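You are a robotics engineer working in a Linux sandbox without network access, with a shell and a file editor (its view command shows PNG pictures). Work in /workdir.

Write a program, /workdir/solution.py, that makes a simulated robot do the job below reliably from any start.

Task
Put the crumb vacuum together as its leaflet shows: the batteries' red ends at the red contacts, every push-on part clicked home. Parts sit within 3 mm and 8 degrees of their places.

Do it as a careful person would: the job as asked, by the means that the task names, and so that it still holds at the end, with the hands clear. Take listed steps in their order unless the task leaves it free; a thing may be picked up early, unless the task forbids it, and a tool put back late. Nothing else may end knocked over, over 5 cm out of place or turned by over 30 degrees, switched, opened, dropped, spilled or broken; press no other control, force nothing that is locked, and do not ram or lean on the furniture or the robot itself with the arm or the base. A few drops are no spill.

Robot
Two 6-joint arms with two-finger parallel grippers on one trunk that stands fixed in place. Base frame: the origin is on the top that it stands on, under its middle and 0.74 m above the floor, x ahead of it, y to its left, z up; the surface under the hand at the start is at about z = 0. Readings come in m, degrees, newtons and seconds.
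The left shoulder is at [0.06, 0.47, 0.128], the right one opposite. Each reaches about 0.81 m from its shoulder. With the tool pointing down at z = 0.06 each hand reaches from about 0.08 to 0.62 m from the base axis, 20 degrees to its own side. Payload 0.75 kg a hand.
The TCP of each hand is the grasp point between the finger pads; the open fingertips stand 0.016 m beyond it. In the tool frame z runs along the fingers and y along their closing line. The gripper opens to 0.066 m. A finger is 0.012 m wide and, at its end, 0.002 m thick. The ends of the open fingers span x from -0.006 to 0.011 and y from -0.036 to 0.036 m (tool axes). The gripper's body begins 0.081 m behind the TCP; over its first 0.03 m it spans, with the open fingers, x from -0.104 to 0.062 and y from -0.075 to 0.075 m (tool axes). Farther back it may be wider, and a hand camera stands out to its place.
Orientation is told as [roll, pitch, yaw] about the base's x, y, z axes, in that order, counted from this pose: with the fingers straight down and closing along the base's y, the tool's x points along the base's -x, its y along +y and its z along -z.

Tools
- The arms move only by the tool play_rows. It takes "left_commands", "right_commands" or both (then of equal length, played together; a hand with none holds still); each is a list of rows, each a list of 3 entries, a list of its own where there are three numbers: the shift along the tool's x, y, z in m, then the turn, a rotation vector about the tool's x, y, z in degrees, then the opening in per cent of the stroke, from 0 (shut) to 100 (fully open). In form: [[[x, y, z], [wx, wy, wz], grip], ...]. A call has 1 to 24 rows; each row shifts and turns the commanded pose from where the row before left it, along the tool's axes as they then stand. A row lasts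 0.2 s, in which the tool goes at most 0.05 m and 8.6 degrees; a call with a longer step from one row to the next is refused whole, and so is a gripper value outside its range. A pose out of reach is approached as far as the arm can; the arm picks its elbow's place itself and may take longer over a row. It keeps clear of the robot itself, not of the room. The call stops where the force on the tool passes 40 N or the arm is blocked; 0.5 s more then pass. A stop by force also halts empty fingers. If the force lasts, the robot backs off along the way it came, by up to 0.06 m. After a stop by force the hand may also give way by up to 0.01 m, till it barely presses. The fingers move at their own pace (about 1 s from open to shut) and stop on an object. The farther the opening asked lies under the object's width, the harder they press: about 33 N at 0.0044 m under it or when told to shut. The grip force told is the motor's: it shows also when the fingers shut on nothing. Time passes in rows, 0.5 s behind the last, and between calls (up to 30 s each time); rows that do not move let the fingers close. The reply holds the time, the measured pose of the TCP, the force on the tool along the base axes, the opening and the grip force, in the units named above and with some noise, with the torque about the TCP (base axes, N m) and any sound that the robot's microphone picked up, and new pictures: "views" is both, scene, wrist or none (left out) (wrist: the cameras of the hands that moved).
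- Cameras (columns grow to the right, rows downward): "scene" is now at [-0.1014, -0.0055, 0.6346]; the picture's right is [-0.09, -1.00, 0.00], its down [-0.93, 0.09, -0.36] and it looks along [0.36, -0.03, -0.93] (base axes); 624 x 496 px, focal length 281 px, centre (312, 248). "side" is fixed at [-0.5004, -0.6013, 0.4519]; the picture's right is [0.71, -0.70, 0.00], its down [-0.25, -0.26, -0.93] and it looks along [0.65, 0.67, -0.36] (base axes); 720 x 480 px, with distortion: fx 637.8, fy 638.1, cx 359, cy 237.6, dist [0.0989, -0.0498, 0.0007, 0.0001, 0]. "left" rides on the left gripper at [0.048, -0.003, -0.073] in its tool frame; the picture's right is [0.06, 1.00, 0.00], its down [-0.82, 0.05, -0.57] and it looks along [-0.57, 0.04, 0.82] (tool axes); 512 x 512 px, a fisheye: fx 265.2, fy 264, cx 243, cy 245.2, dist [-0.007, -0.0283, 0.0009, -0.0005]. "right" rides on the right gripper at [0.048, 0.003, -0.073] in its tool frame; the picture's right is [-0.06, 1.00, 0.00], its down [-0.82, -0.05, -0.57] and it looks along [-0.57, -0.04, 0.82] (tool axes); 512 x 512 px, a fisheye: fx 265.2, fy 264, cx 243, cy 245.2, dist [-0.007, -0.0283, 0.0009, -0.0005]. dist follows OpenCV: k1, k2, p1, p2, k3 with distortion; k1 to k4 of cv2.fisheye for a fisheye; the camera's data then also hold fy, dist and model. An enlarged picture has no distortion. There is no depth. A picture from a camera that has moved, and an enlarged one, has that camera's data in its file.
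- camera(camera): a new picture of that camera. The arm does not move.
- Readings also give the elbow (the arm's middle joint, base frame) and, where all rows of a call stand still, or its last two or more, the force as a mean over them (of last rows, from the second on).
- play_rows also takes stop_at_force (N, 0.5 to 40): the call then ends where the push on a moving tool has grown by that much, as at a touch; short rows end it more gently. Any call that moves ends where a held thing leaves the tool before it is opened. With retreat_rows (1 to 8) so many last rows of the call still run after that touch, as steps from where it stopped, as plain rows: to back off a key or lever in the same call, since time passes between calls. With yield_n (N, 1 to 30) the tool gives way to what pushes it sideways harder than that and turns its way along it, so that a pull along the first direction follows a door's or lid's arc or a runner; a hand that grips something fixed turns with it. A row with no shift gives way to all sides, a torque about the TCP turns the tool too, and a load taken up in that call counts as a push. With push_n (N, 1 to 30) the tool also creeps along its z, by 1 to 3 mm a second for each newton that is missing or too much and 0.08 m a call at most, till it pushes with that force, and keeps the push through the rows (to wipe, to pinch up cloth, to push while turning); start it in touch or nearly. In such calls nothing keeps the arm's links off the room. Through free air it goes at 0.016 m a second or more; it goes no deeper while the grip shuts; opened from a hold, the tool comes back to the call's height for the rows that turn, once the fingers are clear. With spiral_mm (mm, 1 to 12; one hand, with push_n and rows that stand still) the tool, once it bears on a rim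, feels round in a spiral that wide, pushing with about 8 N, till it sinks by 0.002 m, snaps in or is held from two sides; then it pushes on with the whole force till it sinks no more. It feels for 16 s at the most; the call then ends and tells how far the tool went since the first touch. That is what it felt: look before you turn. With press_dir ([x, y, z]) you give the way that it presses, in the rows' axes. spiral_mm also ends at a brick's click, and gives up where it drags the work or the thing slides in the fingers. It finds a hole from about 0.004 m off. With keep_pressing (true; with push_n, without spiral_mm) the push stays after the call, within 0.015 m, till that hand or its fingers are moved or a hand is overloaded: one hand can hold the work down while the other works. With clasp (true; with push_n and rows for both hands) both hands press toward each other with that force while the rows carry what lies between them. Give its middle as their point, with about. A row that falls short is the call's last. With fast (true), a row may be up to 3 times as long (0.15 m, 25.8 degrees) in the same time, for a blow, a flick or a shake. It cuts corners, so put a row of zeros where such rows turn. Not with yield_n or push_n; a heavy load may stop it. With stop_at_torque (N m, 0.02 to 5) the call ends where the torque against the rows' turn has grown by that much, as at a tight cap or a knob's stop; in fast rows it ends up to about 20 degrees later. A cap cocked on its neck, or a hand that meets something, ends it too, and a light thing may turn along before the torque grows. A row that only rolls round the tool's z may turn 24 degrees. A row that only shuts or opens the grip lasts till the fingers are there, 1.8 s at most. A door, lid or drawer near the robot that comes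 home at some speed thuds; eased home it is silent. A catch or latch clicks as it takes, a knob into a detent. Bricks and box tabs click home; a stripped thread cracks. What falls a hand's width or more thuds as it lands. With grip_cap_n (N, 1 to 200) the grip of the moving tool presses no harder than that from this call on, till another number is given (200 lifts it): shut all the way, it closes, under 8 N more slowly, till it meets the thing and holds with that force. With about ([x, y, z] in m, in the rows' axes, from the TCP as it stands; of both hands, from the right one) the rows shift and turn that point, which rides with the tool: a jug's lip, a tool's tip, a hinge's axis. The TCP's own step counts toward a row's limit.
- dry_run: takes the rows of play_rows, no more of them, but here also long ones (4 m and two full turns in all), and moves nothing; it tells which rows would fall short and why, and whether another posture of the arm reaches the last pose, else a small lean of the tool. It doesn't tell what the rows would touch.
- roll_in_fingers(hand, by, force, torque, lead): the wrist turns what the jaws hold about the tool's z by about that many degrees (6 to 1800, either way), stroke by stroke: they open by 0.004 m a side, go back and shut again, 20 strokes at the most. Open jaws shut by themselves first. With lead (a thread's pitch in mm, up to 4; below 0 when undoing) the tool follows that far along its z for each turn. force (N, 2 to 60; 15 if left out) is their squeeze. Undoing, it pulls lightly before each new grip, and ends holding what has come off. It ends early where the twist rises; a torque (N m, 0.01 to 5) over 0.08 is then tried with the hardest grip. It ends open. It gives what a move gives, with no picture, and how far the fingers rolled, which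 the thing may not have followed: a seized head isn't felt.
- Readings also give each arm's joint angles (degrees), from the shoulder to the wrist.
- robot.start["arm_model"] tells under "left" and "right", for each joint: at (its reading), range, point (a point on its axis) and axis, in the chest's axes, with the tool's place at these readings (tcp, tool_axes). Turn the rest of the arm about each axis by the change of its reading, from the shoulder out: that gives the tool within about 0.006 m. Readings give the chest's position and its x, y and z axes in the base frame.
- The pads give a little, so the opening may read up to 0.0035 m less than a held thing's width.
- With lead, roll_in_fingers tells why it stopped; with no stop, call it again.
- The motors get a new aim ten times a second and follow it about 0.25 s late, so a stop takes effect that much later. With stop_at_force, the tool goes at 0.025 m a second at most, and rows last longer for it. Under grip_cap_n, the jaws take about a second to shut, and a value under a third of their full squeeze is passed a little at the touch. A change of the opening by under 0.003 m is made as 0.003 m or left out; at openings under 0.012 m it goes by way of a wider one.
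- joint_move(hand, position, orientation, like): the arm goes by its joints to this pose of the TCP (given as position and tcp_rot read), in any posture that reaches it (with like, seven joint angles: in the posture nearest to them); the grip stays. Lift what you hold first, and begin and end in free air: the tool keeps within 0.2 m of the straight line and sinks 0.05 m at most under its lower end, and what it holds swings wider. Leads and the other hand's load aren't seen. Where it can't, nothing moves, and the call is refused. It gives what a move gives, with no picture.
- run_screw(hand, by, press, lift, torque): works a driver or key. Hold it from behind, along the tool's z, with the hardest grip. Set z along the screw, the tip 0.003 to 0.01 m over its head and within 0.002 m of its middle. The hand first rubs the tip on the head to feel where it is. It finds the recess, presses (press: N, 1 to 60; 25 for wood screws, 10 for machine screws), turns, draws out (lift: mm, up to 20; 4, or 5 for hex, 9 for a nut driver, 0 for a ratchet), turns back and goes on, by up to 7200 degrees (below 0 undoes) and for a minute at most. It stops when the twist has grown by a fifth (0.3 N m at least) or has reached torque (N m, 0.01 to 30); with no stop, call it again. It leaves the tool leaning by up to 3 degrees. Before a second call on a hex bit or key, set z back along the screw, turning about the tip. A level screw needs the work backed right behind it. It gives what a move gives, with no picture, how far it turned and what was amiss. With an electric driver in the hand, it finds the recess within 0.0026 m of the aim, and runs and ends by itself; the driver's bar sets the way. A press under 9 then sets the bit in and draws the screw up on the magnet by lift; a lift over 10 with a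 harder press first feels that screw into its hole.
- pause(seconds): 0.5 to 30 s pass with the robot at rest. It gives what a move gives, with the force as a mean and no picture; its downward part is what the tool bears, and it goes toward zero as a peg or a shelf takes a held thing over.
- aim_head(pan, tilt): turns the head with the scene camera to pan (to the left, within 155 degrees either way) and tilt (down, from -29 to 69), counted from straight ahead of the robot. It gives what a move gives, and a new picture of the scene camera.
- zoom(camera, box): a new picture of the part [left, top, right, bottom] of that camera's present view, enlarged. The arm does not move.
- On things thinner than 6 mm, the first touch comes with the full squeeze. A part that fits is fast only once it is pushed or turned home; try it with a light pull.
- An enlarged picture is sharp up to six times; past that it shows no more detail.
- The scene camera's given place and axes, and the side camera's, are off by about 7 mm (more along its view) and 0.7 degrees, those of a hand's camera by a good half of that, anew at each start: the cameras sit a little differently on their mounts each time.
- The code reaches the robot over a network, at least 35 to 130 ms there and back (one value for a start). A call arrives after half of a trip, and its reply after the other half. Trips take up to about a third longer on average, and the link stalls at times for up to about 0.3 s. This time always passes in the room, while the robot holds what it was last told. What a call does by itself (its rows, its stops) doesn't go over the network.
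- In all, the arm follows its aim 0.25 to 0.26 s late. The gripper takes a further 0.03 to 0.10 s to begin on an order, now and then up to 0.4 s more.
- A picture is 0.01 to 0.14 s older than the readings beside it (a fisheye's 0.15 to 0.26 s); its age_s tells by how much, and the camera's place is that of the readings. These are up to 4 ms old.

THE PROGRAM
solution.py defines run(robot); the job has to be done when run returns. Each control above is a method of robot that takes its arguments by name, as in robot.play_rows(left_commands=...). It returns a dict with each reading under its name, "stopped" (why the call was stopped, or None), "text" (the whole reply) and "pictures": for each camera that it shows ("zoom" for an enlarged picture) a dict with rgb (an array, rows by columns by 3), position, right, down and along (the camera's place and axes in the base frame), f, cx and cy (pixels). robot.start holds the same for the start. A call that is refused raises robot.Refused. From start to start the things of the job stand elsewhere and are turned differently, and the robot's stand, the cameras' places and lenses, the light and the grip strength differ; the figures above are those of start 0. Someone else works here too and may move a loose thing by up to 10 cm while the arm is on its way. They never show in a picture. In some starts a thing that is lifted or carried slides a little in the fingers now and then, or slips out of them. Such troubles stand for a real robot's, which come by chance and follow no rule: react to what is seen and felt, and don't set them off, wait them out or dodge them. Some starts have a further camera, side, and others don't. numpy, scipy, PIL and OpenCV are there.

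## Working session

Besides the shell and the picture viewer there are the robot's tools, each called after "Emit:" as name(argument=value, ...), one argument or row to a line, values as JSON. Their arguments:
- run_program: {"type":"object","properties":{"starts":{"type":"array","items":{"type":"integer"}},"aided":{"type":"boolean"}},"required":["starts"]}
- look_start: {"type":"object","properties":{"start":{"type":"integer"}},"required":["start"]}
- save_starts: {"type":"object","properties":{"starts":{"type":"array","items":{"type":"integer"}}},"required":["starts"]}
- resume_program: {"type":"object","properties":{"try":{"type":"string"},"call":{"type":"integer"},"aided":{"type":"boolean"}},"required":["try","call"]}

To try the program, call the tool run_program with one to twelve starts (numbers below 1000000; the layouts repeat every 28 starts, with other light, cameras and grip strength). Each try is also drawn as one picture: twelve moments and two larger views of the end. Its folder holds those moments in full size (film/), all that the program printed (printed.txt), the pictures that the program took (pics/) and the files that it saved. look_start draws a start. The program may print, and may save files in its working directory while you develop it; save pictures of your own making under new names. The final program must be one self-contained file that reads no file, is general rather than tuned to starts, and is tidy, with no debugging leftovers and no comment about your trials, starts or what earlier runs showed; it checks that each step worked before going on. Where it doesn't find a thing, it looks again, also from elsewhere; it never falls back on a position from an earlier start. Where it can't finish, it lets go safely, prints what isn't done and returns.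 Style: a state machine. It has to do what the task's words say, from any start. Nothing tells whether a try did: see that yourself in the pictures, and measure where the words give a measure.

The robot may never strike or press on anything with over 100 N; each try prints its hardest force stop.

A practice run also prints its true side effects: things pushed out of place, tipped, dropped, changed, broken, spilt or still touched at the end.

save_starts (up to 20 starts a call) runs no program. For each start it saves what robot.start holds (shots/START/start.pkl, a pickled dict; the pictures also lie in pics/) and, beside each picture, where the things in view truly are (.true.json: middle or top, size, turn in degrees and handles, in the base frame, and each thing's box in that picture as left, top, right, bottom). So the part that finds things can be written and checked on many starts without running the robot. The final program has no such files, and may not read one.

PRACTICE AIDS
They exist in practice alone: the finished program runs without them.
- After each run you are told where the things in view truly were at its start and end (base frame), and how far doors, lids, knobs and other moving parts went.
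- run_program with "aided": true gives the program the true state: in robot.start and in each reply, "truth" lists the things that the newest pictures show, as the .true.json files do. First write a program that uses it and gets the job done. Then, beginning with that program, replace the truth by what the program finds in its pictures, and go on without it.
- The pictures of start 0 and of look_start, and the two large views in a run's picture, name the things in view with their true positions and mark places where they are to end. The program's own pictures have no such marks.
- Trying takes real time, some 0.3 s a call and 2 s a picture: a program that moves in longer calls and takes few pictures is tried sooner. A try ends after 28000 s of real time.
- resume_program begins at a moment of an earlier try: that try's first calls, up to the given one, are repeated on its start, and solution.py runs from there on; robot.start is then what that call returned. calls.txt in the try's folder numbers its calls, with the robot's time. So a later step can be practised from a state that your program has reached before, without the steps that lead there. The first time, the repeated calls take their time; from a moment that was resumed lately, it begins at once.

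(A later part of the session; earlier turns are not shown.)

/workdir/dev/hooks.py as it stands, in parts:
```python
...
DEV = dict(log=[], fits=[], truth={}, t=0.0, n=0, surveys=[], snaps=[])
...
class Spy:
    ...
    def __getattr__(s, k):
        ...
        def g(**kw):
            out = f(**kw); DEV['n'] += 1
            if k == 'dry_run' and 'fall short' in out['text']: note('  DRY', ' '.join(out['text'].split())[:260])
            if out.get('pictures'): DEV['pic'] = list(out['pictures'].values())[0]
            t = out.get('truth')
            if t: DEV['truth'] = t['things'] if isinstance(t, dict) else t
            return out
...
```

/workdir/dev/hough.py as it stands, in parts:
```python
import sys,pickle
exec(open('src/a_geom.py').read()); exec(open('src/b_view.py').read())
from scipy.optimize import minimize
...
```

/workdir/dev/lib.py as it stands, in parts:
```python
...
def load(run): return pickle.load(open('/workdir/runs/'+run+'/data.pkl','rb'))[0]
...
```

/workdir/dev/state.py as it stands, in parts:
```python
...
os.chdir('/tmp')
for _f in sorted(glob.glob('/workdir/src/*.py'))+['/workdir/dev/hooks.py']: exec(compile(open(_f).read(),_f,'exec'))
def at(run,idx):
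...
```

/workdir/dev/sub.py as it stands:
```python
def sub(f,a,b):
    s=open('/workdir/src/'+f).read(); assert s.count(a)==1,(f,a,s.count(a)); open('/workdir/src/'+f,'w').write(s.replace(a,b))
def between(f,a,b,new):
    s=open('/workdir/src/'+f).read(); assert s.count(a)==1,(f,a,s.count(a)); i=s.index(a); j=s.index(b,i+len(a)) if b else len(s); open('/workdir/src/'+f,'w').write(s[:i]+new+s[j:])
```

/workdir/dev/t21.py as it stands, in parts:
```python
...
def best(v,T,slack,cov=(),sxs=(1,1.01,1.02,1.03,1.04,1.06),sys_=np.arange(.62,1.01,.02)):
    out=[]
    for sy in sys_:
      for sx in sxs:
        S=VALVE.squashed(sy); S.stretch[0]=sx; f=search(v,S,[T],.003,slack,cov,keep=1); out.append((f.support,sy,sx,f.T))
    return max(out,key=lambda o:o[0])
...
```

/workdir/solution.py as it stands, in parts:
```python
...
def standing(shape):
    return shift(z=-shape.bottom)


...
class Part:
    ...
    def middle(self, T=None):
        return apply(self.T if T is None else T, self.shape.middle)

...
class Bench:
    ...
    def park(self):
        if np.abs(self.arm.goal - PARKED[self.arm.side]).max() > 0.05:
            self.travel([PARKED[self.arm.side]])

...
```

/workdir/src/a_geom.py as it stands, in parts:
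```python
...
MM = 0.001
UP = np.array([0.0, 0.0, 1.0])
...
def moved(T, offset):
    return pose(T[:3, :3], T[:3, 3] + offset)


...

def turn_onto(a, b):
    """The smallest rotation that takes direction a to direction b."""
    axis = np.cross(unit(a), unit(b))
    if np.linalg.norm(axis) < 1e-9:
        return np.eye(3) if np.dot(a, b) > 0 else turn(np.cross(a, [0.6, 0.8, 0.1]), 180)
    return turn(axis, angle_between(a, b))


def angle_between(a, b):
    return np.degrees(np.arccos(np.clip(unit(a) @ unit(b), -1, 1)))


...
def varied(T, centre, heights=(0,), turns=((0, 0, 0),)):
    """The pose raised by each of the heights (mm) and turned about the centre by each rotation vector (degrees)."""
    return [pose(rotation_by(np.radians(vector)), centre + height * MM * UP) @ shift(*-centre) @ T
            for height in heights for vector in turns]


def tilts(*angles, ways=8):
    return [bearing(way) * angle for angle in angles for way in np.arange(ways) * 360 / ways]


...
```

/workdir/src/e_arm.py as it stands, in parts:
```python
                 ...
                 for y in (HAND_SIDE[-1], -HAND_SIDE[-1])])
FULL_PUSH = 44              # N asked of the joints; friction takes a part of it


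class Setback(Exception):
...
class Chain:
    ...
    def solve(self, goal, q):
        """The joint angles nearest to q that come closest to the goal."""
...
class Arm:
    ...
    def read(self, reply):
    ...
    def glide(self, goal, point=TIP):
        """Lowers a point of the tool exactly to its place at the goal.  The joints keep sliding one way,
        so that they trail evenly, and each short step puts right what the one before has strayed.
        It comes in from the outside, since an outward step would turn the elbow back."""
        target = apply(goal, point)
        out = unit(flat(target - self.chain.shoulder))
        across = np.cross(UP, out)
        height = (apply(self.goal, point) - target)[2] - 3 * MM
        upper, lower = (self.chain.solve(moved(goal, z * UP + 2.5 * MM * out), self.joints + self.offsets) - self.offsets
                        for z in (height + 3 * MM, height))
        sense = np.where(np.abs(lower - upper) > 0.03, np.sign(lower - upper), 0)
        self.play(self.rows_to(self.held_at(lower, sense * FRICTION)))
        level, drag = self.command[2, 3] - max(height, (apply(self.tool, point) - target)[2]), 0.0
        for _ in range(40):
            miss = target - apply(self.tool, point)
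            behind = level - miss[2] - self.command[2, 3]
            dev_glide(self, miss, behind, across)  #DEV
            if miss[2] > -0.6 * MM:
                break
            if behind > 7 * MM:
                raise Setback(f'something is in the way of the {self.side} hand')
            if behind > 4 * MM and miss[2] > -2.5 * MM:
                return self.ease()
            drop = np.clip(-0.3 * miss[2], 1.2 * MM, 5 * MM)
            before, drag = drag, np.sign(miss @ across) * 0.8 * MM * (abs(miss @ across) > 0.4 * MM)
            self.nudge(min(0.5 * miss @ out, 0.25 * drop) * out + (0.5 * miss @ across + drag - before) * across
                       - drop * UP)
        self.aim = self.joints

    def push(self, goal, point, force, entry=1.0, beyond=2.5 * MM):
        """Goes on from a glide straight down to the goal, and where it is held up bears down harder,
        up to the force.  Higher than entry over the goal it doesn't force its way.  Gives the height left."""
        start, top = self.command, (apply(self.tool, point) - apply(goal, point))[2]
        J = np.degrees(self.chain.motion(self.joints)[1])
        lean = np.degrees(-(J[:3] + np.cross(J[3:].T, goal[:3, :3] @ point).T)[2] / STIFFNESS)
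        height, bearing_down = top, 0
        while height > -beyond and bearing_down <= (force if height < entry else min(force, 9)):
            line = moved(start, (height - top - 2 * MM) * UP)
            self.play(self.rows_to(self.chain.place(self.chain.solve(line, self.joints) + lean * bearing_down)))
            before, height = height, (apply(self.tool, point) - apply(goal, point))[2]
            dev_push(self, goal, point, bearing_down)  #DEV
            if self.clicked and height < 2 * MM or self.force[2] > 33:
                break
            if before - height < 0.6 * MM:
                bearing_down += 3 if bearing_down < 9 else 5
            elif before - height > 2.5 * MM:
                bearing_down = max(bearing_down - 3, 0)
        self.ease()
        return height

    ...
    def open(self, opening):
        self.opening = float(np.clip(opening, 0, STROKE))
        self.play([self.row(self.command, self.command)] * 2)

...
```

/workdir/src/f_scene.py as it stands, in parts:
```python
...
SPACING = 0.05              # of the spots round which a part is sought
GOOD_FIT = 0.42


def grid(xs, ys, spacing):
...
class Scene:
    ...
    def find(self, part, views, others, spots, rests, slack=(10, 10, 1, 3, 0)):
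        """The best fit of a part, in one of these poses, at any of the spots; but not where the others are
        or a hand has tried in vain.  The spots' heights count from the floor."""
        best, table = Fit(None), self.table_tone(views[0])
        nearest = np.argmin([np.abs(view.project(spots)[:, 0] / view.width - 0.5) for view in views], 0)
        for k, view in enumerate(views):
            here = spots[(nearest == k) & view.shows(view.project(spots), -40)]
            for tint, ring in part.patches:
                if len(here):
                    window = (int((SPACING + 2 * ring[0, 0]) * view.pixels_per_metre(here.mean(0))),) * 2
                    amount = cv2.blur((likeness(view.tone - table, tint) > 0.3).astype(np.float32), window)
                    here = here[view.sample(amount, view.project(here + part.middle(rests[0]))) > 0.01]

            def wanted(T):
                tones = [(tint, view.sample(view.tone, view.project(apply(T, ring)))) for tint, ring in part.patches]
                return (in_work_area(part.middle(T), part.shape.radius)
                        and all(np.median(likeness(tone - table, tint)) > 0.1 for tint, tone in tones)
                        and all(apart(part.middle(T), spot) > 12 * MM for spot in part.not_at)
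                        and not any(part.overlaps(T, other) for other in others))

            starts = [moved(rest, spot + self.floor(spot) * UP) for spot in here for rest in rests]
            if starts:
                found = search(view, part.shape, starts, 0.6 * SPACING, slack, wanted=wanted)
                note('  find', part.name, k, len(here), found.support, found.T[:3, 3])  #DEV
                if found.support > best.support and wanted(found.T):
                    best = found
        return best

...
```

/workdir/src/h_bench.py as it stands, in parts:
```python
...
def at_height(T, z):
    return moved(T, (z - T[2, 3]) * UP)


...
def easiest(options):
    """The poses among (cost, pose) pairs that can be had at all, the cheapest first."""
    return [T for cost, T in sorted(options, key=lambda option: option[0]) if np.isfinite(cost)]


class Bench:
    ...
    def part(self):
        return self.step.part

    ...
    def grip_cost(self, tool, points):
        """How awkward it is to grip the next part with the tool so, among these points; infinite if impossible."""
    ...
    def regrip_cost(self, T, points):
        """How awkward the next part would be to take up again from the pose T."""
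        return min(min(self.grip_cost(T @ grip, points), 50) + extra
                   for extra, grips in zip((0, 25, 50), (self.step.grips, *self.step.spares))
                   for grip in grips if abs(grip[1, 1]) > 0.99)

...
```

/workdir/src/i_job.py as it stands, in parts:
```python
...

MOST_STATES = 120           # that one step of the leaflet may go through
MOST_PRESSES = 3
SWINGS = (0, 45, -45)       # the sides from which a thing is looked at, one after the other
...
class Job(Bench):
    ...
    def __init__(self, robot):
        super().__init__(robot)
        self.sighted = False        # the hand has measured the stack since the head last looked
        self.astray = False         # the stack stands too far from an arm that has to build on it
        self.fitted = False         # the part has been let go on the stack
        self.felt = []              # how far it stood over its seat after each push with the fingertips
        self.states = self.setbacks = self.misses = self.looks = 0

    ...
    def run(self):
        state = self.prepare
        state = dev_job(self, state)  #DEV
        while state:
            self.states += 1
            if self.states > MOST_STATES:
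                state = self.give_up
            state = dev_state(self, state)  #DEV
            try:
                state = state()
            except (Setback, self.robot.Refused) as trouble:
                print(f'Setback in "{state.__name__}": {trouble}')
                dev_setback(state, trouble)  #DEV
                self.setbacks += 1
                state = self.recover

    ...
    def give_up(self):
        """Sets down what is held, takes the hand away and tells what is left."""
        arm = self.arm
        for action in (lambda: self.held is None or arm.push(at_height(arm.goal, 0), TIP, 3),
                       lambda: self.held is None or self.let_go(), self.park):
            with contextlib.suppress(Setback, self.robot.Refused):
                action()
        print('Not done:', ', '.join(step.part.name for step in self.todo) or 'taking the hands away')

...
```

```bash
cd /workdir && cp -r src dev/src_2155 && grep -h "push F" runs/037_*/log.txt runs/036_*/log.txt runs/04[3-7]_*/log.txt | awk '{print NF-1}' | sort -n | tail -5; python3 - <<'E'
exec(open('/workdir/dev/sub.py').read())
sub('e_arm.py',"""        while height > -beyond and bearing_down <= (force if height < entry else min(force, 9)):
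            line =""","""        for _ in range(MOST_STEPS):
            if height <= -beyond or bearing_down > (force if height < entry else min(force, 9)):
                break
            line =""")
sub('e_arm.py',"        for _ in range(40):\n            miss","        for _ in range(MOST_STEPS):\n            miss")
sub('e_arm.py',"friction takes a part of it\n","friction takes a part of it\nMOST_STEPS = 40             # of one glide or push\n")
sub('f_scene.py',"if found.support > best.support and wanted(found.T):","if found.support > best.support and found.count > FEWEST_EDGES and wanted(found.T):")
sub('f_scene.py',"GOOD_FIT = 0.42\n","GOOD_FIT = 0.42\nFEWEST_EDGES = 25           # points on a part's edges that a picture has to show\n")
sub('i_job.py',"MOST_STATES = 120           # that one step of the leaflet may go through\n","MOST_STATES = 90            # that one step of the leaflet may go through\nMOST_SETBACKS = 8           # in one step\n")
sub('i_job.py',"if self.states > MOST_STATES:","if self.states > MOST_STATES or self.setbacks > MOST_SETBACKS:")
sub('i_job.py',"except (Setback, self.robot.Refused) as trouble:","except self.troubles as trouble:")
sub('i_job.py',"""        super().__init__(robot)
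        self.sighted""","""        super().__init__(robot)
        self.troubles = (Setback, robot.Refused, np.linalg.LinAlgError)
        self.sighted""")
between('i_job.py',"        arm = self.arm\n        for action in (lambda","        print('Not done:'","""        for action in (self.put_down, self.let_go):
            with contextlib.suppress(*self.troubles):
                if self.held is not None:
                    action()
        with contextlib.suppress(*self.troubles):
            self.park()
""")
s=open('/workdir/dev/hooks.py').read()
s=s.replace("            out = f(**kw); DEV['n'] += 1\n","            if time.process_time() > 900 or DEV['n'] > 1600: raise KeyError('dev budget')\n            out = f(**kw); DEV['n'] += 1\n")
open('/workdir/dev/hooks.py','w').write(s)
E
./build.sh final; awk 'length>120 {print FILENAME":"FNR": "length": "$0}' solution.py; python3 -m pyflakes solution.py 2>&1 | head; python3 - <<'E'
import re,ast
s=open('/workdir/solution.py').read(); t=ast.parse(s)
names={n.name for n in ast.walk(t) if isinstance(n,(ast.FunctionDef,ast.ClassDef))}|{x.id for n in t.body if isinstance(n,ast.Assign) for x in ast.walk(n) if isinstance(x,ast.Name) and isinstance(x.ctx,ast.Store)}|{n.attr for n in ast.walk(t) if isinstance(n,ast.Attribute) and isinstance(n.ctx,ast.Store)}
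print([n for n in names if len(re.findall(r'\b'+n+r'\b',s))<2]); print(re.findall(r'.*(?:note\(|dev_).*',s))
E
sed -n '/def give_up/,$p' solution.py
```

```text
15
15
16
16
17
1833 solution.py
solution.py:827: 121:         upper, lower = (self.chain.solve(moved(goal, z * UP + 2.5 * MM * out), self.joints + self.offsets) - self.offsets
solution.py:1421: 121:             askew = varied(standing(part.shape), part.middle(standing(part.shape)), turns=tilts(15, 30, 45, 60, ways=12))
solution.py:1476: 125: AIMS = np.array([(0, 0, 0), (0, 0, 0), (1.7, 0, 0), (-1.7, 0, 0), (0, 1.6, 0), (0, -1.6, 0), (3.2, 0, 0), (-3.2, 0, 0)]) * MM
solution.py:1809: 124:             tools += easiest((self.grip_cost(T @ grip, points) + 2 * self.regrip_cost(T, points), T @ grip) for T in places)
python3.13: No module named pyflakes
['turn_onto']
[]
    def give_up(self):
        """Sets down what is held, takes the hand away and tells what is left."""
        for action in (self.put_down, self.let_go):
            with contextlib.suppress(*self.troubles):
                if self.held is not None:
                    action()
        with contextlib.suppress(*self.troubles):
            self.park()
        print('Not done:', ', '.join(step.part.name for step in self.todo) or 'taking the hands away')

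    def finish(self):
        self.park()
        print('The crumb vacuum is put together.')


def run(robot):
    Job(robot).run()
```

```bash
cd /workdir && python3 - <<'E'
exec(open('/workdir/dev/sub.py').read())
between('a_geom.py',"def turn_onto(","def angle_between(","")
sub('e_arm.py',"""        upper, lower = (self.chain.solve(moved(goal, z * UP + 2.5 * MM * out), self.joints + self.offsets) - self.offsets
                        for z in (height + 3 * MM, height))
""","""        upper, lower = (self.chain.solve(moved(goal, z * UP + 2.5 * MM * out), self.joints + self.offsets)
                        - self.offsets for z in (height + 3 * MM, height))
""")
sub('h_bench.py',"""            askew = varied(standing(part.shape), part.middle(standing(part.shape)), turns=tilts(15, 30, 45, 60, ways=12))
""","""            level = standing(part.shape)
            askew = varied(level, part.middle(level), turns=tilts(15, 30, 45, 60, ways=12))
""")
sub('i_job.py',"""AIMS = np.array([(0, 0, 0), (0, 0, 0), (1.7, 0, 0), (-1.7, 0, 0), (0, 1.6, 0), (0, -1.6, 0), (3.2, 0, 0), (-3.2, 0, 0)]) * MM
""","""AIMS = np.array([(0, 0, 0), (0, 0, 0), (1.7, 0, 0), (-1.7, 0, 0),
                 (0, 1.6, 0), (0, -1.6, 0), (3.2, 0, 0), (-3.2, 0, 0)]) * MM
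""")
sub('i_job.py',"""            tools += easiest((self.grip_cost(T @ grip, points) + 2 * self.regrip_cost(T, points), T @ grip) for T in places)
""","""            tools += easiest((self.grip_cost(T @ grip, points) + 2 * self.regrip_cost(T, points), T @ grip)
                             for T in places)
""")
sub('i_job.py',"""        for action in (self.put_down, self.let_go):
""","""        for action in (self.put_down, lambda: self.arm.glide(at_height(self.arm.goal, 0.02)), self.let_go):
""")
E
./build.sh final; awk 'length>120 {print FILENAME":"FNR": "length}' solution.py; cp solution.py dev/final_v1.py
```

```text
1828 solution.py
```

Emit:
run_program(
  starts=[109,114,120,127],
)

```text
start 109: the program ran to its end; ended at 907 s after 754 calls; force stops 0; side effects: none; picture: runs/049_start109/film.png
truly, at the start (base frame, m): dust pot middle [0.157, 0.004, 0.021], turned -100.0 degrees; mesh filter middle [0.191, 0.165, 0.01], turned -100.0 degrees; fan wheel middle [0.087, 0.334, 0.013], turned -109.0 degrees; small motor middle [0.147, -0.279, 0.016], turned -62.0 degrees; red-tipped battery middle [0.094, -0.136, 0.011], turned -90.0 degrees; red-tipped battery middle [0.094, -0.186, 0.011], turned -90.0 degrees; inlet valve middle [0.054, 0.147, 0.009], turned 74.0 degrees; fan housing middle [0.212, 0.287, 0.02], turned -100.0 degrees; battery deck middle [0.228, -0.163, 0.019], turned -90.0 degrees; top shell middle [0.228, -0.287, 0.029], turned -90.0 degrees; push button middle [0.0, -0.265, 0.01], turned -103.0 degrees; crumb vacuum leaflet middle [0.461, 0.137, 0.133], turned -78.0 degrees; green parts tray middle [0.168, -0.225, 0.011], turned -90.0 degrees; green parts tray middle [0.142, 0.236, 0.007], turned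 -100.0 degrees
truly, at the end (base frame, m): dust pot middle [0.156, 0.004, 0.021], turned -100.0 degrees; mesh filter middle [0.156, 0.003, 0.035], turned -83.0 degrees; fan wheel middle [0.155, 0.003, 0.055], turned -106.0 degrees; small motor middle [0.155, 0.004, 0.08], turned 35.0 degrees; red-tipped battery middle [0.147, -0.023, 0.082], turned -106.0 degrees; red-tipped battery middle [0.163, 0.03, 0.082], turned 73.0 degrees; inlet valve middle [0.156, 0.004, 0.017], turned 82.0 degrees; fan housing middle [0.156, 0.004, 0.05], turned -132.0 degrees; battery deck middle [0.156, 0.004, 0.076], turned -107.0 degrees; top shell middle [0.156, 0.004, 0.094], turned -55.0 degrees; push button middle [0.156, 0.004, 0.117], turned -128.0 degrees; yellow cloth middle [0.319, -0.551, 0.019], its own corners [[0.415, -0.625, 0.001], [0.371, -0.531, 0.001], [0.205, -0.461, 0.001], [0.344, -0.548, 0.047]], 27% lying open; green duster middle [0.298, 0.554, 0.013], its own corners [[0.252, 0.494, 0.006], [0.265, 0.502, 0.013], [0.239, 0.519, 0.007], [0.295, 0.487, 0.013]], 29% lying open; green parts tray middle [0.168, -0.226, 0.011], turned -90.0 degrees; green parts tray middle [0.142, 0.236, 0.007], turned -100.0 degrees; crumb vacuum leaflet middle [0.461, 0.137, 0.133], turned -78.0 degrees
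The crumb vacuum is put together.

start 114: the program ran to its end; ended at 912 s after 712 calls; force stops 0; side effects: none; picture: runs/049_start114/film.png
truly, at the start (base frame, m): dust pot middle [0.173, -0.007, 0.021], turned -69.0 degrees; mesh filter middle [0.193, 0.177, 0.01], turned -6.0 degrees; fan wheel middle [0.072, 0.255, 0.013], turned -80.0 degrees; small motor middle [-0.035, -0.304, 0.012], turned 49.0 degrees; red-tipped battery middle [0.094, -0.136, 0.011], turned -90.0 degrees; red-tipped battery middle [0.094, -0.186, 0.011], turned -90.0 degrees; inlet valve middle [0.107, 0.184, 0.009], turned -85.0 degrees; fan housing middle [0.225, 0.321, 0.02], turned -85.0 degrees; battery deck middle [0.228, -0.163, 0.019], turned -90.0 degrees; top shell middle [0.228, -0.287, 0.029], turned -90.0 degrees; push button middle [0.213, -0.384, 0.01], turned -139.0 degrees; crumb vacuum leaflet middle [0.488, 0.017, 0.133], turned -100.0 degrees; green parts tray middle [0.168, -0.225, 0.011], turned -90.0 degrees; green parts tray middle [0.171, 0.254, 0.007], turned -85.0 degrees; yellow cloth middle [0.319, -0.551, 0.019], its own corners [[0.415, -0.625, 0.001], [0.371, -0.531, 0.001], [0.205, -0.461, 0.001], [0.344, -0.548, 0.047]], 27% lying open
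truly, at the end (base frame, m): dust pot middle [0.172, -0.005, 0.021], turned -68.0 degrees; mesh filter middle [0.172, -0.005, 0.035], turned -77.0 degrees; fan wheel middle [0.172, -0.005, 0.055], turned -79.0 degrees; small motor middle [0.172, -0.005, 0.08], turned 121.0 degrees; red-tipped battery middle [0.179, 0.022, 0.082], turned 77.0 degrees; red-tipped battery middle [0.165, -0.032, 0.082], turned -106.0 degrees; inlet valve middle [0.172, -0.005, 0.017], turned -89.0 degrees; fan housing middle [0.172, -0.005, 0.05], turned -112.0 degrees; battery deck middle [0.172, -0.005, 0.076], turned -106.0 degrees; top shell middle [0.172, -0.005, 0.094], turned -56.0 degrees; push button middle [0.172, -0.005, 0.117], turned -94.0 degrees; yellow cloth middle [0.319, -0.551, 0.019], its own corners [[0.415, -0.625, 0.001], [0.371, -0.531, 0.001], [0.205, -0.461, 0.001], [0.344, -0.548, 0.047]], 27% lying open; green duster middle [0.298, 0.554, 0.013], its own corners [[0.252, 0.494, 0.006], [0.265, 0.502, 0.013], [0.239, 0.519, 0.007], [0.295, 0.487, 0.013]], 29% lying open; green parts tray middle [0.171, 0.254, 0.007], turned -85.0 degrees; green parts tray middle [0.168, -0.227, 0.011], turned -90.0 degrees
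The crumb vacuum is put together.

start 120: the program ran to its end; ended at 1407 s after 1021 calls; force stops 1, the hardest at 43 N; side effects: none; picture: runs/049_start120/film.png
truly, at the start (base frame, m): dust pot middle [0.162, 0.009, 0.021], turned 40.0 degrees; mesh filter middle [0.202, 0.176, 0.01], turned -94.0 degrees; fan wheel middle [0.062, 0.276, 0.013], turned 93.0 degrees; small motor middle [0.126, -0.215, 0.016], turned 16.0 degrees; red-tipped battery middle [0.094, -0.136, 0.011], turned -90.0 degrees; red-tipped battery middle [0.094, -0.186, 0.011], turned -90.0 degrees; inlet valve middle [0.04, 0.214, 0.009], turned 99.0 degrees; fan housing middle [0.211, 0.299, 0.02], turned -94.0 degrees; battery deck middle [0.228, -0.163, 0.019], turned -90.0 degrees; top shell middle [0.228, -0.287, 0.029], turned -90.0 degrees; push button middle [0.0, -0.286, 0.01], turned 57.0 degrees; crumb vacuum leaflet middle [0.482, 0.004, 0.133], turned -100.0 degrees; green parts tray middle [0.147, 0.242, 0.007], turned -94.0 degrees; green parts tray middle [0.168, -0.225, 0.011], turned -90.0 degrees
truly, at the end (base frame, m): dust pot middle [0.121, 0.026, 0.021], turned 20.0 degrees; mesh filter middle [0.12, 0.026, 0.035], turned -96.0 degrees; fan wheel middle [0.121, 0.026, 0.055], turned 81.0 degrees; small motor middle [0.121, 0.026, 0.08], turned 158.0 degrees; red-tipped battery middle [0.129, 0.053, 0.082], turned 74.0 degrees; red-tipped battery middle [0.114, -0.001, 0.082], turned -106.0 degrees; inlet valve middle [0.12, 0.026, 0.018], turned 94.0 degrees; fan housing middle [0.121, 0.026, 0.05], turned -145.0 degrees; battery deck middle [0.121, 0.026, 0.076], turned -106.0 degrees; top shell middle [0.121, 0.026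, 0.094], turned -54.0 degrees; push button middle [0.121, 0.026, 0.117], turned 32.0 degrees; green duster middle [0.298, 0.554, 0.013], its own corners [[0.252, 0.494, 0.006], [0.265, 0.502, 0.013], [0.239, 0.519, 0.007], [0.295, 0.487, 0.013]], 29% lying open; yellow cloth middle [0.319, -0.551, 0.019], its own corners [[0.415, -0.625, 0.001], [0.371, -0.531, 0.001], [0.205, -0.461, 0.001], [0.344, -0.548, 0.047]], 27% lying open; green parts tray middle [0.149, 0.307, 0.007], turned -95.0 degrees; green parts tray middle [0.168, -0.227, 0.011], turned -90.0 degrees
The inlet valve is not in its seat and is taken up again.
Setback in "insert": stopped in row 1 (left hand): the force on the tool passed its limit at 43 N (the readings are from after the stop); the commanded pose is now the measured one
Setback in "carry": the dust pot is not where it was expected
Setback in "carry": stopped in row 14 (right hand): the held thing left the tool; the commanded pose is now the measured one
The crumb vacuum is put together.

start 127: the program ran to its end; ended at 983 s after 761 calls; force stops 0; side effects: none; picture: runs/049_start127/film.png
truly, at the start (base frame, m): dust pot middle [0.161, -0.008, 0.021], turned 151.0 degrees; mesh filter middle [0.221, 0.179, 0.01], turned -90.0 degrees; fan wheel middle [0.087, 0.256, 0.013], turned -128.0 degrees; small motor middle [0.071, -0.275, 0.016], turned 41.0 degrees; red-tipped battery middle [0.116, -0.144, 0.011], turned -94.0 degrees; red-tipped battery middle [0.112, -0.194, 0.011], turned -94.0 degrees; inlet valve middle [0.069, 0.142, 0.009], turned 118.0 degrees; fan housing middle [0.221, 0.303, 0.02], turned -90.0 degrees; battery deck middle [0.247, -0.181, 0.019], turned -94.0 degrees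; top shell middle [0.239, -0.304, 0.029], turned -94.0 degrees; push button middle [0.005, -0.256, 0.01], turned -180.0 degrees; crumb vacuum leaflet middle [0.488, 0.076, 0.133], turned -95.0 degrees; green parts tray middle [0.183, -0.238, 0.011], turned -94.0 degrees; green parts tray middle [0.161, 0.242, 0.007], turned -90.0 degrees
truly, at the end (base frame, m): dust pot middle [0.162, -0.006, 0.021], turned 151.0 degrees; mesh filter middle [0.163, -0.005, 0.035], turned -80.0 degrees; fan wheel middle [0.161, -0.006, 0.055], turned -119.0 degrees; small motor middle [0.162, -0.006, 0.08], turned 98.0 degrees; red-tipped battery middle [0.166, 0.021, 0.082], turned 82.0 degrees; red-tipped battery middle [0.158, -0.034, 0.082], turned -99.0 degrees; fan housing middle [0.162, -0.006, 0.05], turned -120.0 degrees; battery deck middle [0.162, -0.006, 0.076], turned -99.0 degrees; top shell middle [0.162, -0.006, 0.094], turned -61.0 degrees; push button middle [0.162, -0.006, 0.117], turned 153.0 degrees; green duster middle [0.298, 0.554, 0.013], its own corners [[0.252, 0.494, 0.006], [0.265, 0.502, 0.013], [0.239, 0.519, 0.007], [0.295, 0.487, 0.013]], 29% lying open; yellow cloth middle [0.319, -0.551, 0.019], its own corners [[0.415, -0.625, 0.001], [0.371, -0.531, 0.001], [0.205, -0.461, 0.001], [0.344, -0.548, 0.047]], 27% lying open; green parts tray middle [0.183, -0.24, 0.011], turned -94.0 degrees; green parts tray middle [0.161, 0.242, 0.007], turned -90.0 degrees; crumb vacuum leaflet middle [0.488, 0.076, 0.133], turned -95.0 degrees
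Setback in "locate": the fan wheel is not where it was expected
The crumb vacuum is put together.
```

View /workdir/runs/049_start120/film.png

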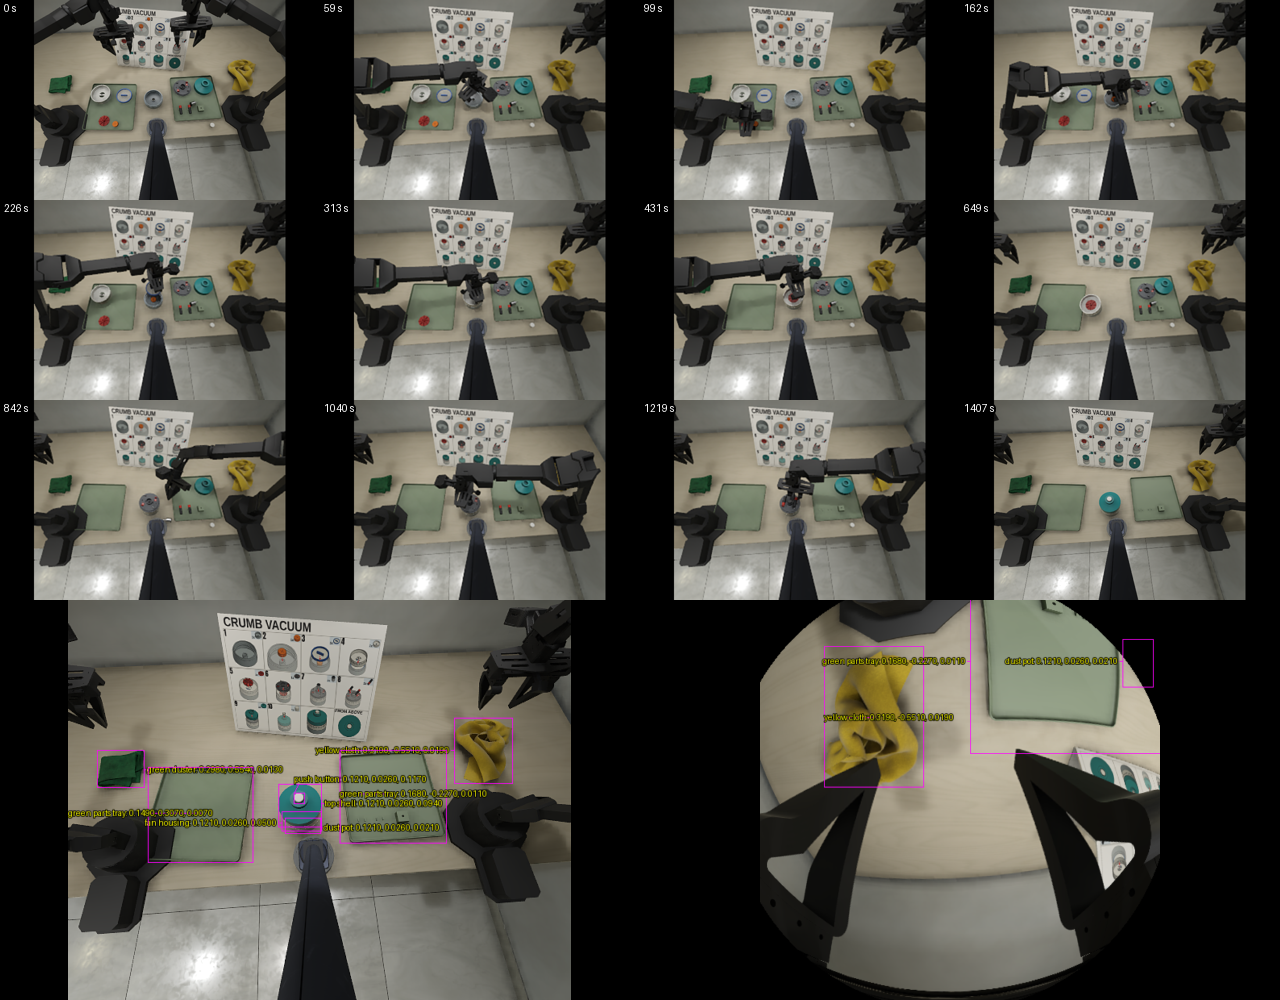

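```bash
cd /workdir && ls runs/049_start120/pics | wc -l; ls runs/049_start120/pics | head -80 | tr '\n' ' '; grep -n -v "play_rows$\|dry_run$" runs/049_start120/calls.txt | head -70 | cut -d: -f2 | tr '\n' ';'
```

```text
296
000_left.json 000_left.png 000_right.json 000_right.png 000_scene.json 000_scene.png 000_side.json 000_side.png 004_left.json 004_left.png 007_left.json 007_left.png 012_right.json 012_right.png 014_right.json 014_right.png 015_zoom.json 015_zoom.png 016_zoom.json 016_zoom.png 017_zoom.json 017_zoom.png 024_left.json 024_left.png 029_zoom.json 029_zoom.png 034_zoom.json 034_zoom.png 039_zoom.json 039_zoom.png 043_zoom.json 043_zoom.png 048_zoom.json 048_zoom.png 053_left.json 053_left.png 058_zoom.json 058_zoom.png 061_zoom.json 061_zoom.png 075_zoom.json 075_zoom.png 080_zoom.json 080_zoom.png 081_left.json 081_left.png 1021_right.json 1021_right.png 1022_zoom.json 1022_zoom.png 1027_zoom.json 1027_zoom.png 1030_zoom.json 1030_zoom.png 1042_zoom.json 1042_zoom.png 1046_zoom.json 1046_zoom.png 1047_zoom.json 1047_zoom.png 1074_zoom.json 1074_zoom.png 1075_zoom.json 1075_zoom.png 110_zoom.json 110_zoom.png 111_zoom.json 111_zoom.png 114_zoom.json 114_zoom.png 130_zoom.json 130_zoom.png 135_zoom.json 135_zoom.png 136_left.json 136_left.png 164_zoom.json 164_zoom.png 165_zoom.json 165_zoom.png 2 3.6 s joint_move;8 11.3 s joint_move;13 16.2 s zoom;14 16.3 s zoom;15 16.4 s zoom;19 52.1 s camera;23 58.9 s zoom;27 65.8 s zoom;31 71.2 s zoom;35 75.9 s zoom;39 81.3 s zoom;43 85.2 s camera;47 93.5 s zoom;50 96.3 s zoom;62 108.9 s zoom;66 117.9 s zoom;67 121.3 s camera;92 145.8 s zoom;93 146.7 s zoom;96 149.6 s zoom;110 165.3 s zoom;114 172.4 s zoom;115 174.8 s camera;141 197.1 s zoom;142 197.8 s zoom;146 202.2 s camera;149 205.0 s camera;162 220.3 s camera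;166 225.9 s camera;167 226.7 s zoom;171 230.6 s camera;172 231.5 s zoom;203 259.8 s zoom;204 260.5 s zoom;208 266.7 s camera;211 271.3 s camera;226 286.9 s camera;230 293.3 s camera;231 294.1 s zoom;235 299.5 s camera;236 300.3 s zoom;260 324.5 s joint_move;270 334.7 s zoom;294 356.6 s zoom;295 357.4 s zoom;299 363.9 s zoom;302 366.9 s zoom;313 378.0 s zoom;317 385.4 s zoom;318 386.1 s zoom;339 404.8 s zoom;340 405.5 s zoom;368 429.9 s zoom;369 430.5 s zoom;373 437.1 s zoom;374 437.1 s zoom;375 437.2 s zoom;379 473.4 s camera;383 480.6 s camera;387 489.8 s zoom;391 497.6 s camera;395 504.1 s zoom;399 510.0 s zoom;403 515.1 s camera;407 524.7 s camera;410 530.2 s camera;423 546.2 s camera;427 553.8 s camera;428 568.0 s zoom;457 618.3 s zoom;
```

Emit:
run_program(
  starts=[130,133,141,146,151,166],
)

```text
start 130: the program ran to its end; ended at 1122 s after 850 calls; force stops 0; side effects: none; picture: runs/050_start130/film.png
truly, at the start (base frame, m): dust pot middle [0.257, 0.019, 0.021], turned -128.0 degrees; mesh filter middle [0.22, 0.18, 0.01], turned -89.0 degrees; fan wheel middle [0.103, 0.329, 0.013], turned -6.0 degrees; small motor middle [0.237, -0.415, 0.012], turned 115.0 degrees; red-tipped battery middle [0.104, -0.139, 0.011], turned -90.0 degrees; red-tipped battery middle [0.104, -0.189, 0.011], turned -90.0 degrees; inlet valve middle [0.14, 0.199, 0.009], turned -29.0 degrees; fan housing middle [0.218, 0.304, 0.02], turned -89.0 degrees; battery deck middle [0.238, -0.166, 0.019], turned -90.0 degrees; top shell middle [0.238, -0.29, 0.029], turned -90.0 degrees; push button middle [0.075, -0.333, 0.014], turned -141.0 degrees; crumb vacuum leaflet middle [0.463, 0.048, 0.133], turned -85.0 degrees; green parts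 tray middle [0.178, -0.228, 0.011], turned -90.0 degrees; green parts tray middle [0.159, 0.241, 0.007], turned -89.0 degrees
truly, at the end (base frame, m): dust pot middle [0.231, 0.011, 0.021], turned -128.0 degrees; mesh filter middle [0.232, 0.011, 0.035], turned -65.0 degrees; fan wheel middle [0.231, 0.011, 0.055], turned 4.0 degrees; small motor middle [0.231, 0.011, 0.08], turned 108.0 degrees; red-tipped battery middle [0.243, 0.036, 0.082], turned 66.0 degrees; red-tipped battery middle [0.22, -0.014, 0.082], turned -114.0 degrees; inlet valve middle [0.231, 0.011, 0.017], turned -20.0 degrees; fan housing middle [0.231, 0.011, 0.05], turned -114.0 degrees; battery deck middle [0.231, 0.011, 0.076], turned -114.0 degrees; top shell middle [0.231, 0.011, 0.094], turned -63.0 degrees; push button middle [0.231, 0.011, 0.117], turned -74.0 degrees; green duster middle [0.298, 0.554, 0.013], its own corners [[0.252, 0.494, 0.006], [0.265, 0.502, 0.013], [0.239, 0.519, 0.007], [0.295, 0.487, 0.013]], 29% lying open; yellow cloth middle [0.319, -0.551, 0.019], its own corners [[0.415, -0.625, 0.001], [0.371, -0.531, 0.001], [0.205, -0.461, 0.001], [0.344, -0.548, 0.047]], 27% lying open; green parts tray middle [0.178, -0.23, 0.011], turned -90.0 degrees; green parts tray middle [0.158, 0.241, 0.007], turned -89.0 degrees
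The crumb vacuum is put together.

start 133: the program ran to its end; ended at 862 s after 715 calls; force stops 0; side effects: none; picture: runs/050_start133/film.png
truly, at the start (base frame, m): dust pot middle [0.224, 0.019, 0.021], turned 131.0 degrees; mesh filter middle [0.218, 0.195, 0.01], turned -92.0 degrees; fan wheel middle [0.068, 0.281, 0.013], turned 38.0 degrees; small motor middle [-0.005, -0.251, 0.012], turned 31.0 degrees; red-tipped battery middle [0.1, -0.14, 0.011], turned -83.0 degrees; red-tipped battery middle [0.105, -0.19, 0.011], turned -83.0 degrees; inlet valve middle [0.12, 0.16, 0.009], turned 144.0 degrees; fan housing middle [0.223, 0.318, 0.02], turned -92.0 degrees; battery deck middle [0.236, -0.152, 0.019], turned -83.0 degrees; top shell middle [0.25, -0.275, 0.029], turned -83.0 degrees; push button middle [0.106, -0.293, 0.014], turned -5.0 degrees; crumb vacuum leaflet middle [0.483, 0.064, 0.133], turned -89.0 degrees; green parts tray middle [0.184, -0.22, 0.011], turned -83.0 degrees; green parts tray middle [0.16, 0.259, 0.007], turned -92.0 degrees; yellow cloth middle [0.319, -0.551, 0.019], its own corners [[0.415, -0.625, 0.001], [0.371, -0.531, 0.001], [0.205, -0.461, 0.001], [0.344, -0.548, 0.047]], 27% lying open
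truly, at the end (base frame, m): dust pot middle [0.224, 0.016, 0.021], turned 130.0 degrees; mesh filter middle [0.225, 0.016, 0.035], turned -69.0 degrees; fan wheel middle [0.224, 0.017, 0.055], turned 39.0 degrees; small motor middle [0.224, 0.016, 0.08], turned 19.0 degrees; red-tipped battery middle [0.232, 0.043, 0.082], turned 72.0 degrees; red-tipped battery middle [0.215, -0.011, 0.082], turned -108.0 degrees; fan housing middle [0.224, 0.016, 0.05], turned -125.0 degrees; battery deck middle [0.224, 0.016, 0.076], turned -108.0 degrees; top shell middle [0.224, 0.016, 0.094], turned -60.0 degrees; push button middle [0.224, 0.016, 0.117], turned -8.0 degrees; green duster middle [0.298, 0.554, 0.013], its own corners [[0.252, 0.494, 0.006], [0.265, 0.502, 0.013], [0.239, 0.519, 0.007], [0.295, 0.487, 0.013]], 29% lying open; yellow cloth middle [0.319, -0.551, 0.019], its own corners [[0.415, -0.625, 0.001], [0.371, -0.531, 0.001], [0.205, -0.461, 0.001], [0.344, -0.548, 0.047]], 27% lying open; green parts tray middle [0.16, 0.259, 0.007], turned -92.0 degrees; green parts tray middle [0.184, -0.222, 0.011], turned -83.0 degrees
The crumb vacuum is put together.

start 141: the program ran to its end; ended at 906 s after 749 calls; force stops 0; side effects: none; picture: runs/050_start141/film.png
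truly, at the start (base frame, m): dust pot middle [0.191, -0.01, 0.021], turned 162.0 degrees; mesh filter middle [0.223, 0.183, 0.01], turned -92.0 degrees; fan wheel middle [0.071, 0.31, 0.013], turned -70.0 degrees; small motor middle [0.077, -0.274, 0.016], turned -128.0 degrees; red-tipped battery middle [0.111, -0.14, 0.011], turned -94.0 degrees; red-tipped battery middle [0.108, -0.19, 0.011], turned -94.0 degrees; inlet valve middle [0.093, 0.185, 0.009], turned -92.0 degrees; fan housing middle [0.246, 0.316, 0.02], turned -106.0 degrees; battery deck middle [0.243, -0.176, 0.019], turned -94.0 degrees; top shell middle [0.236, -0.3, 0.029], turned -94.0 degrees; push button middle [-0.001, -0.24, 0.01], turned 156.0 degrees; crumb vacuum leaflet middle [0.483, 0.022, 0.133], turned -101.0 degrees; green parts tray middle [0.165, 0.248, 0.007], turned -92.0 degrees; green parts tray middle [0.18, -0.234, 0.011], turned -94.0 degrees; white parts tray middle [0.338, 0.12, -0.221], turned -90.0 degrees
truly, at the end (base frame, m): dust pot middle [0.191, -0.014, 0.021], turned 162.0 degrees; mesh filter middle [0.191, -0.015, 0.035], turned -75.0 degrees; fan wheel middle [0.191, -0.014, 0.055], turned -56.0 degrees; small motor middle [0.191, -0.013, 0.08], turned -177.0 degrees; red-tipped battery middle [0.185, -0.041, 0.082], turned -103.0 degrees; red-tipped battery middle [0.197, 0.014, 0.082], turned 78.0 degrees; inlet valve middle [0.191, -0.014, 0.018], turned -80.0 degrees; fan housing middle [0.191, -0.014, 0.05], turned -132.0 degrees; battery deck middle [0.191, -0.014, 0.076], turned -103.0 degrees; top shell middle [0.191, -0.014, 0.094], turned -66.0 degrees; push button middle [0.191, -0.014, 0.117], turned 124.0 degrees; green duster middle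 [0.298, 0.554, 0.013], its own corners [[0.252, 0.494, 0.006], [0.265, 0.502, 0.013], [0.239, 0.519, 0.007], [0.295, 0.487, 0.013]], 29% lying open; yellow cloth middle [0.318, -0.552, 0.019], its own corners [[0.415, -0.626, 0.001], [0.371, -0.531, 0.001], [0.205, -0.461, 0.001], [0.344, -0.548, 0.047]], 27% lying open; green parts tray middle [0.165, 0.248, 0.007], turned -92.0 degrees; green parts tray middle [0.179, -0.235, 0.011], turned -93.0 degrees
The crumb vacuum is put together.

start 146: the program ran to its end; ended at 1033 s after 732 calls; force stops 0; side effects: none; picture: runs/050_start146/film.png
truly, at the start (base frame, m): dust pot middle [0.258, 0.008, 0.021], turned 87.0 degrees; mesh filter middle [0.204, 0.187, 0.01], turned -85.0 degrees; fan wheel middle [0.031, 0.333, 0.013], turned 70.0 degrees; small motor middle [0.208, -0.437, 0.012], turned -123.0 degrees; red-tipped battery middle [0.094, -0.136, 0.011], turned -90.0 degrees; red-tipped battery middle [0.094, -0.186, 0.011], turned -90.0 degrees; inlet valve middle [0.059, 0.213, 0.009], turned 62.0 degrees; fan housing middle [0.193, 0.31, 0.02], turned -85.0 degrees; battery deck middle [0.228, -0.163, 0.019], turned -90.0 degrees; top shell middle [0.228, -0.287, 0.029], turned -90.0 degrees; push button middle [0.003, -0.194, 0.01], turned 71.0 degrees; crumb vacuum leaflet middle [0.474, 0.094, 0.133], turned -102.0 degrees; green parts tray middle [0.168, -0.225, 0.011], turned -90.0 degrees; green parts tray middle [0.139, 0.243, 0.007], turned -85.0 degrees; green duster middle [0.298, 0.554, 0.013], its own corners [[0.252, 0.494, 0.006], [0.265, 0.502, 0.013], [0.239, 0.519, 0.007], [0.295, 0.487, 0.013]], 29% lying open
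truly, at the end (base frame, m): dust pot middle [0.169, 0.016, 0.021], turned 88.0 degrees; mesh filter middle [0.169, 0.015, 0.035], turned -80.0 degrees; fan wheel middle [0.168, 0.016, 0.055], turned 84.0 degrees; small motor middle [0.168, 0.015, 0.08], turned 34.0 degrees; red-tipped battery middle [0.172, 0.043, 0.082], turned 81.0 degrees; red-tipped battery middle [0.165, -0.012, 0.082], turned -98.0 degrees; inlet valve middle [0.169, 0.016, 0.017], turned 69.0 degrees; fan housing middle [0.169, 0.016, 0.05], turned -113.0 degrees; battery deck middle [0.169, 0.016, 0.076], turned -98.0 degrees; top shell middle [0.169, 0.016, 0.094], turned -58.0 degrees; push button middle [0.169, 0.016, 0.117], turned 45.0 degrees; green duster middle [0.298, 0.554, 0.013], its own corners [[0.252, 0.494, 0.006], [0.265, 0.502, 0.013], [0.239, 0.519, 0.007], [0.295, 0.487, 0.013]], 29% lying open; yellow cloth middle [0.319, -0.551, 0.019], its own corners [[0.415, -0.625, 0.001], [0.371, -0.531, 0.001], [0.205, -0.461, 0.001], [0.344, -0.548, 0.047]], 27% lying open; green parts tray middle [0.168, -0.227, 0.011], turned -90.0 degrees; green parts tray middle [0.139, 0.243, 0.007], turned -85.0 degrees; crumb vacuum leaflet middle [0.474, 0.094, 0.133], turned -102.0 degrees
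Setback in "calibrate": the dust pot is not where it was expected
The crumb vacuum is put together.

start 151: the program ran to its end; ended at 954 s after 730 calls; force stops 0; side effects: none; picture: runs/050_start151/film.png
truly, at the start (base frame, m): dust pot middle [0.258, 0.022, 0.021], turned -22.0 degrees; mesh filter middle [0.212, 0.195, 0.01], turned -88.0 degrees; fan wheel middle [0.078, 0.313, 0.013], turned -88.0 degrees; small motor middle [0.216, -0.446, 0.012], turned -164.0 degrees; red-tipped battery middle [0.094, -0.136, 0.011], turned -90.0 degrees; red-tipped battery middle [0.094, -0.186, 0.011], turned -90.0 degrees; inlet valve middle [0.04, 0.203, 0.009], turned -54.0 degrees; fan housing middle [0.208, 0.319, 0.02], turned -88.0 degrees; battery deck middle [0.228, -0.163, 0.019], turned -90.0 degrees; top shell middle [0.228, -0.287, 0.029], turned -90.0 degrees; push button middle [0.15, -0.31, 0.014], turned -88.0 degrees; crumb vacuum leaflet middle [0.484, 0.046, 0.133], turned -79.0 degrees; green parts tray middle [0.168, -0.225, 0.011], turned -90.0 degrees; green parts tray middle [0.15, 0.255, 0.007], turned -88.0 degrees; yellow cloth middle [0.318, -0.552, 0.019], its own corners [[0.415, -0.626, 0.001], [0.371, -0.531, 0.001], [0.204, -0.462, 0.001], [0.344, -0.548, 0.047]], 27% lying open
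truly, at the end (base frame, m): dust pot middle [0.218, 0.006, 0.021], turned -23.0 degrees; mesh filter middle [0.219, 0.006, 0.035], turned -68.0 degrees; fan wheel middle [0.219, 0.006, 0.055], turned -69.0 degrees; small motor middle [0.218, 0.006, 0.08], turned 97.0 degrees; red-tipped battery middle [0.227, 0.033, 0.082], turned 71.0 degrees; red-tipped battery middle [0.209, -0.021, 0.082], turned -109.0 degrees; inlet valve middle [0.218, 0.006, 0.018], turned 33.0 degrees; fan housing middle [0.218, 0.006, 0.05], turned -116.0 degrees; battery deck middle [0.218, 0.006, 0.076], turned -109.0 degrees; top shell middle [0.218, 0.006, 0.094], turned -59.0 degrees; push button middle [0.218, 0.006, 0.117], turned -76.0 degrees; yellow cloth middle [0.318, -0.552, 0.019], its own corners [[0.415, -0.626, 0.001], [0.371, -0.532, 0.001], [0.204, -0.462, 0.001], [0.344, -0.547, 0.047]], 27% lying open; green duster middle [0.298, 0.554, 0.013], its own corners [[0.252, 0.494, 0.006], [0.265, 0.502, 0.013], [0.239, 0.519, 0.007], [0.295, 0.487, 0.013]], 29% lying open; green parts tray middle [0.15, 0.255, 0.007], turned -88.0 degrees; green parts tray middle [0.168, -0.227, 0.011], turned -90.0 degrees
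truly, parts that move: brown box right front ear turns from 90 (shut) to 0 (open) degrees: -0 at the start, -0 to -0 on the way, -0 at the end; brown box right lid wing turns from 90 (shut) to 0 (open) degrees: 0 at the start, 0 to 0 on the way, 0 at the end
The crumb vacuum is put together.

start 166: the program ran to its end; ended at 1201 s after 920 calls; force stops 0; side effects: none; picture: runs/050_start166/film.png
truly, at the start (base frame, m): dust pot middle [0.254, 0.014, 0.021], turned -166.0 degrees; mesh filter middle [0.181, 0.173, 0.01], turned -5.0 degrees; fan wheel middle [0.071, 0.342, 0.013], turned 94.0 degrees; small motor middle [0.064, -0.245, 0.016], turned -42.0 degrees; red-tipped battery middle [0.108, -0.151, 0.011], turned -88.0 degrees; red-tipped battery middle [0.109, -0.201, 0.011], turned -88.0 degrees; inlet valve middle [0.099, 0.234, 0.009], turned 49.0 degrees; fan housing middle [0.228, 0.307, 0.02], turned -90.0 degrees; battery deck middle [0.242, -0.175, 0.019], turned -88.0 degrees; top shell middle [0.264, -0.303, 0.029], turned -176.0 degrees; push button middle [0.067, -0.32, 0.014], turned -8.0 degrees; crumb vacuum leaflet middle [0.48, 0.007, 0.133], turned -92.0 degrees; green parts tray middle [0.185, -0.238, 0.011], turned -88.0 degrees; green parts tray middle [0.168, 0.245, 0.007], turned -90.0 degrees
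truly, at the end (base frame, m): dust pot middle [0.214, 0.008, 0.021], turned -161.0 degrees; mesh filter middle [0.215, 0.008, 0.035], turned -69.0 degrees; fan wheel middle [0.214, 0.008, 0.055], turned -160.0 degrees; small motor middle [0.214, 0.007, 0.08], turned -30.0 degrees; red-tipped battery middle [0.207, -0.02, 0.082], turned -107.0 degrees; red-tipped battery middle [0.222, 0.035, 0.082], turned 74.0 degrees; inlet valve middle [0.215, 0.007, 0.018], turned 58.0 degrees; fan housing middle [0.214, 0.008, 0.05], turned -119.0 degrees; battery deck middle [0.214, 0.008, 0.076], turned -107.0 degrees; top shell middle [0.214, 0.008, 0.094], turned -153.0 degrees; push button middle [0.214, 0.008, 0.117], turned -24.0 degrees; yellow cloth middle [0.318, -0.552, 0.019], its own corners [[0.415, -0.626, 0.001], [0.371, -0.531, 0.001], [0.205, -0.461, 0.001], [0.344, -0.548, 0.047]], 27% lying open; green duster middle [0.298, 0.554, 0.013], its own corners [[0.252, 0.494, 0.006], [0.265, 0.502, 0.013], [0.239, 0.519, 0.007], [0.295, 0.487, 0.013]], 29% lying open; green parts tray middle [0.185, -0.241, 0.011], turned -88.0 degrees; green parts tray middle [0.168, 0.245, 0.007], turned -90.0 degrees
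Setback in "carry": the dust pot is not where it was expected
Setback in "press": something is in the way of the right hand
The crumb vacuum is put together.
```

```bash
cd /workdir && cat > dev/polar.py <<'E'
import sys,glob,json,cv2,numpy as np,os
ims=[]
for run in sorted(sum((glob.glob('/workdir/runs/%s*'%a) for a in sys.argv[1:]),[])):
    fs=sorted(glob.glob(run+'/pics/*.png'),key=lambda f:-int(os.path.basename(f).split('_')[0]))
    for f in fs[:45]:
        j=json.load(open(f[:-3]+'json')); p=j['position']
        if abs(p[1])>0.13 or p[2]>0.26: continue
        im=cv2.imread(f); b,g,r=im.astype(float).transpose(2,0,1)+10
        if ((r>1.6*g)&(r>1.6*b)).mean()>0.004 and ((g>1.45*r)&(b>1.35*r)).mean()<0.01 and 'zoom' not in f: break
    im=cv2.resize(im[20:400,60:440] if 'zoom' not in f else im,(380,380)); cv2.putText(im,run.split('/')[-1]+' '+os.path.basename(f),(4,14),0,0.5,(0,255,255),1); ims.append(im)
while len(ims)%5: ims.append(ims[0]*0)
cv2.imwrite('/workdir/v/a.png',np.vstack([np.hstack(ims[k:k+5]) for k in range(0,len(ims),5)]))
E
python3 dev/polar.py 049 050
```

```text
(no output)
```

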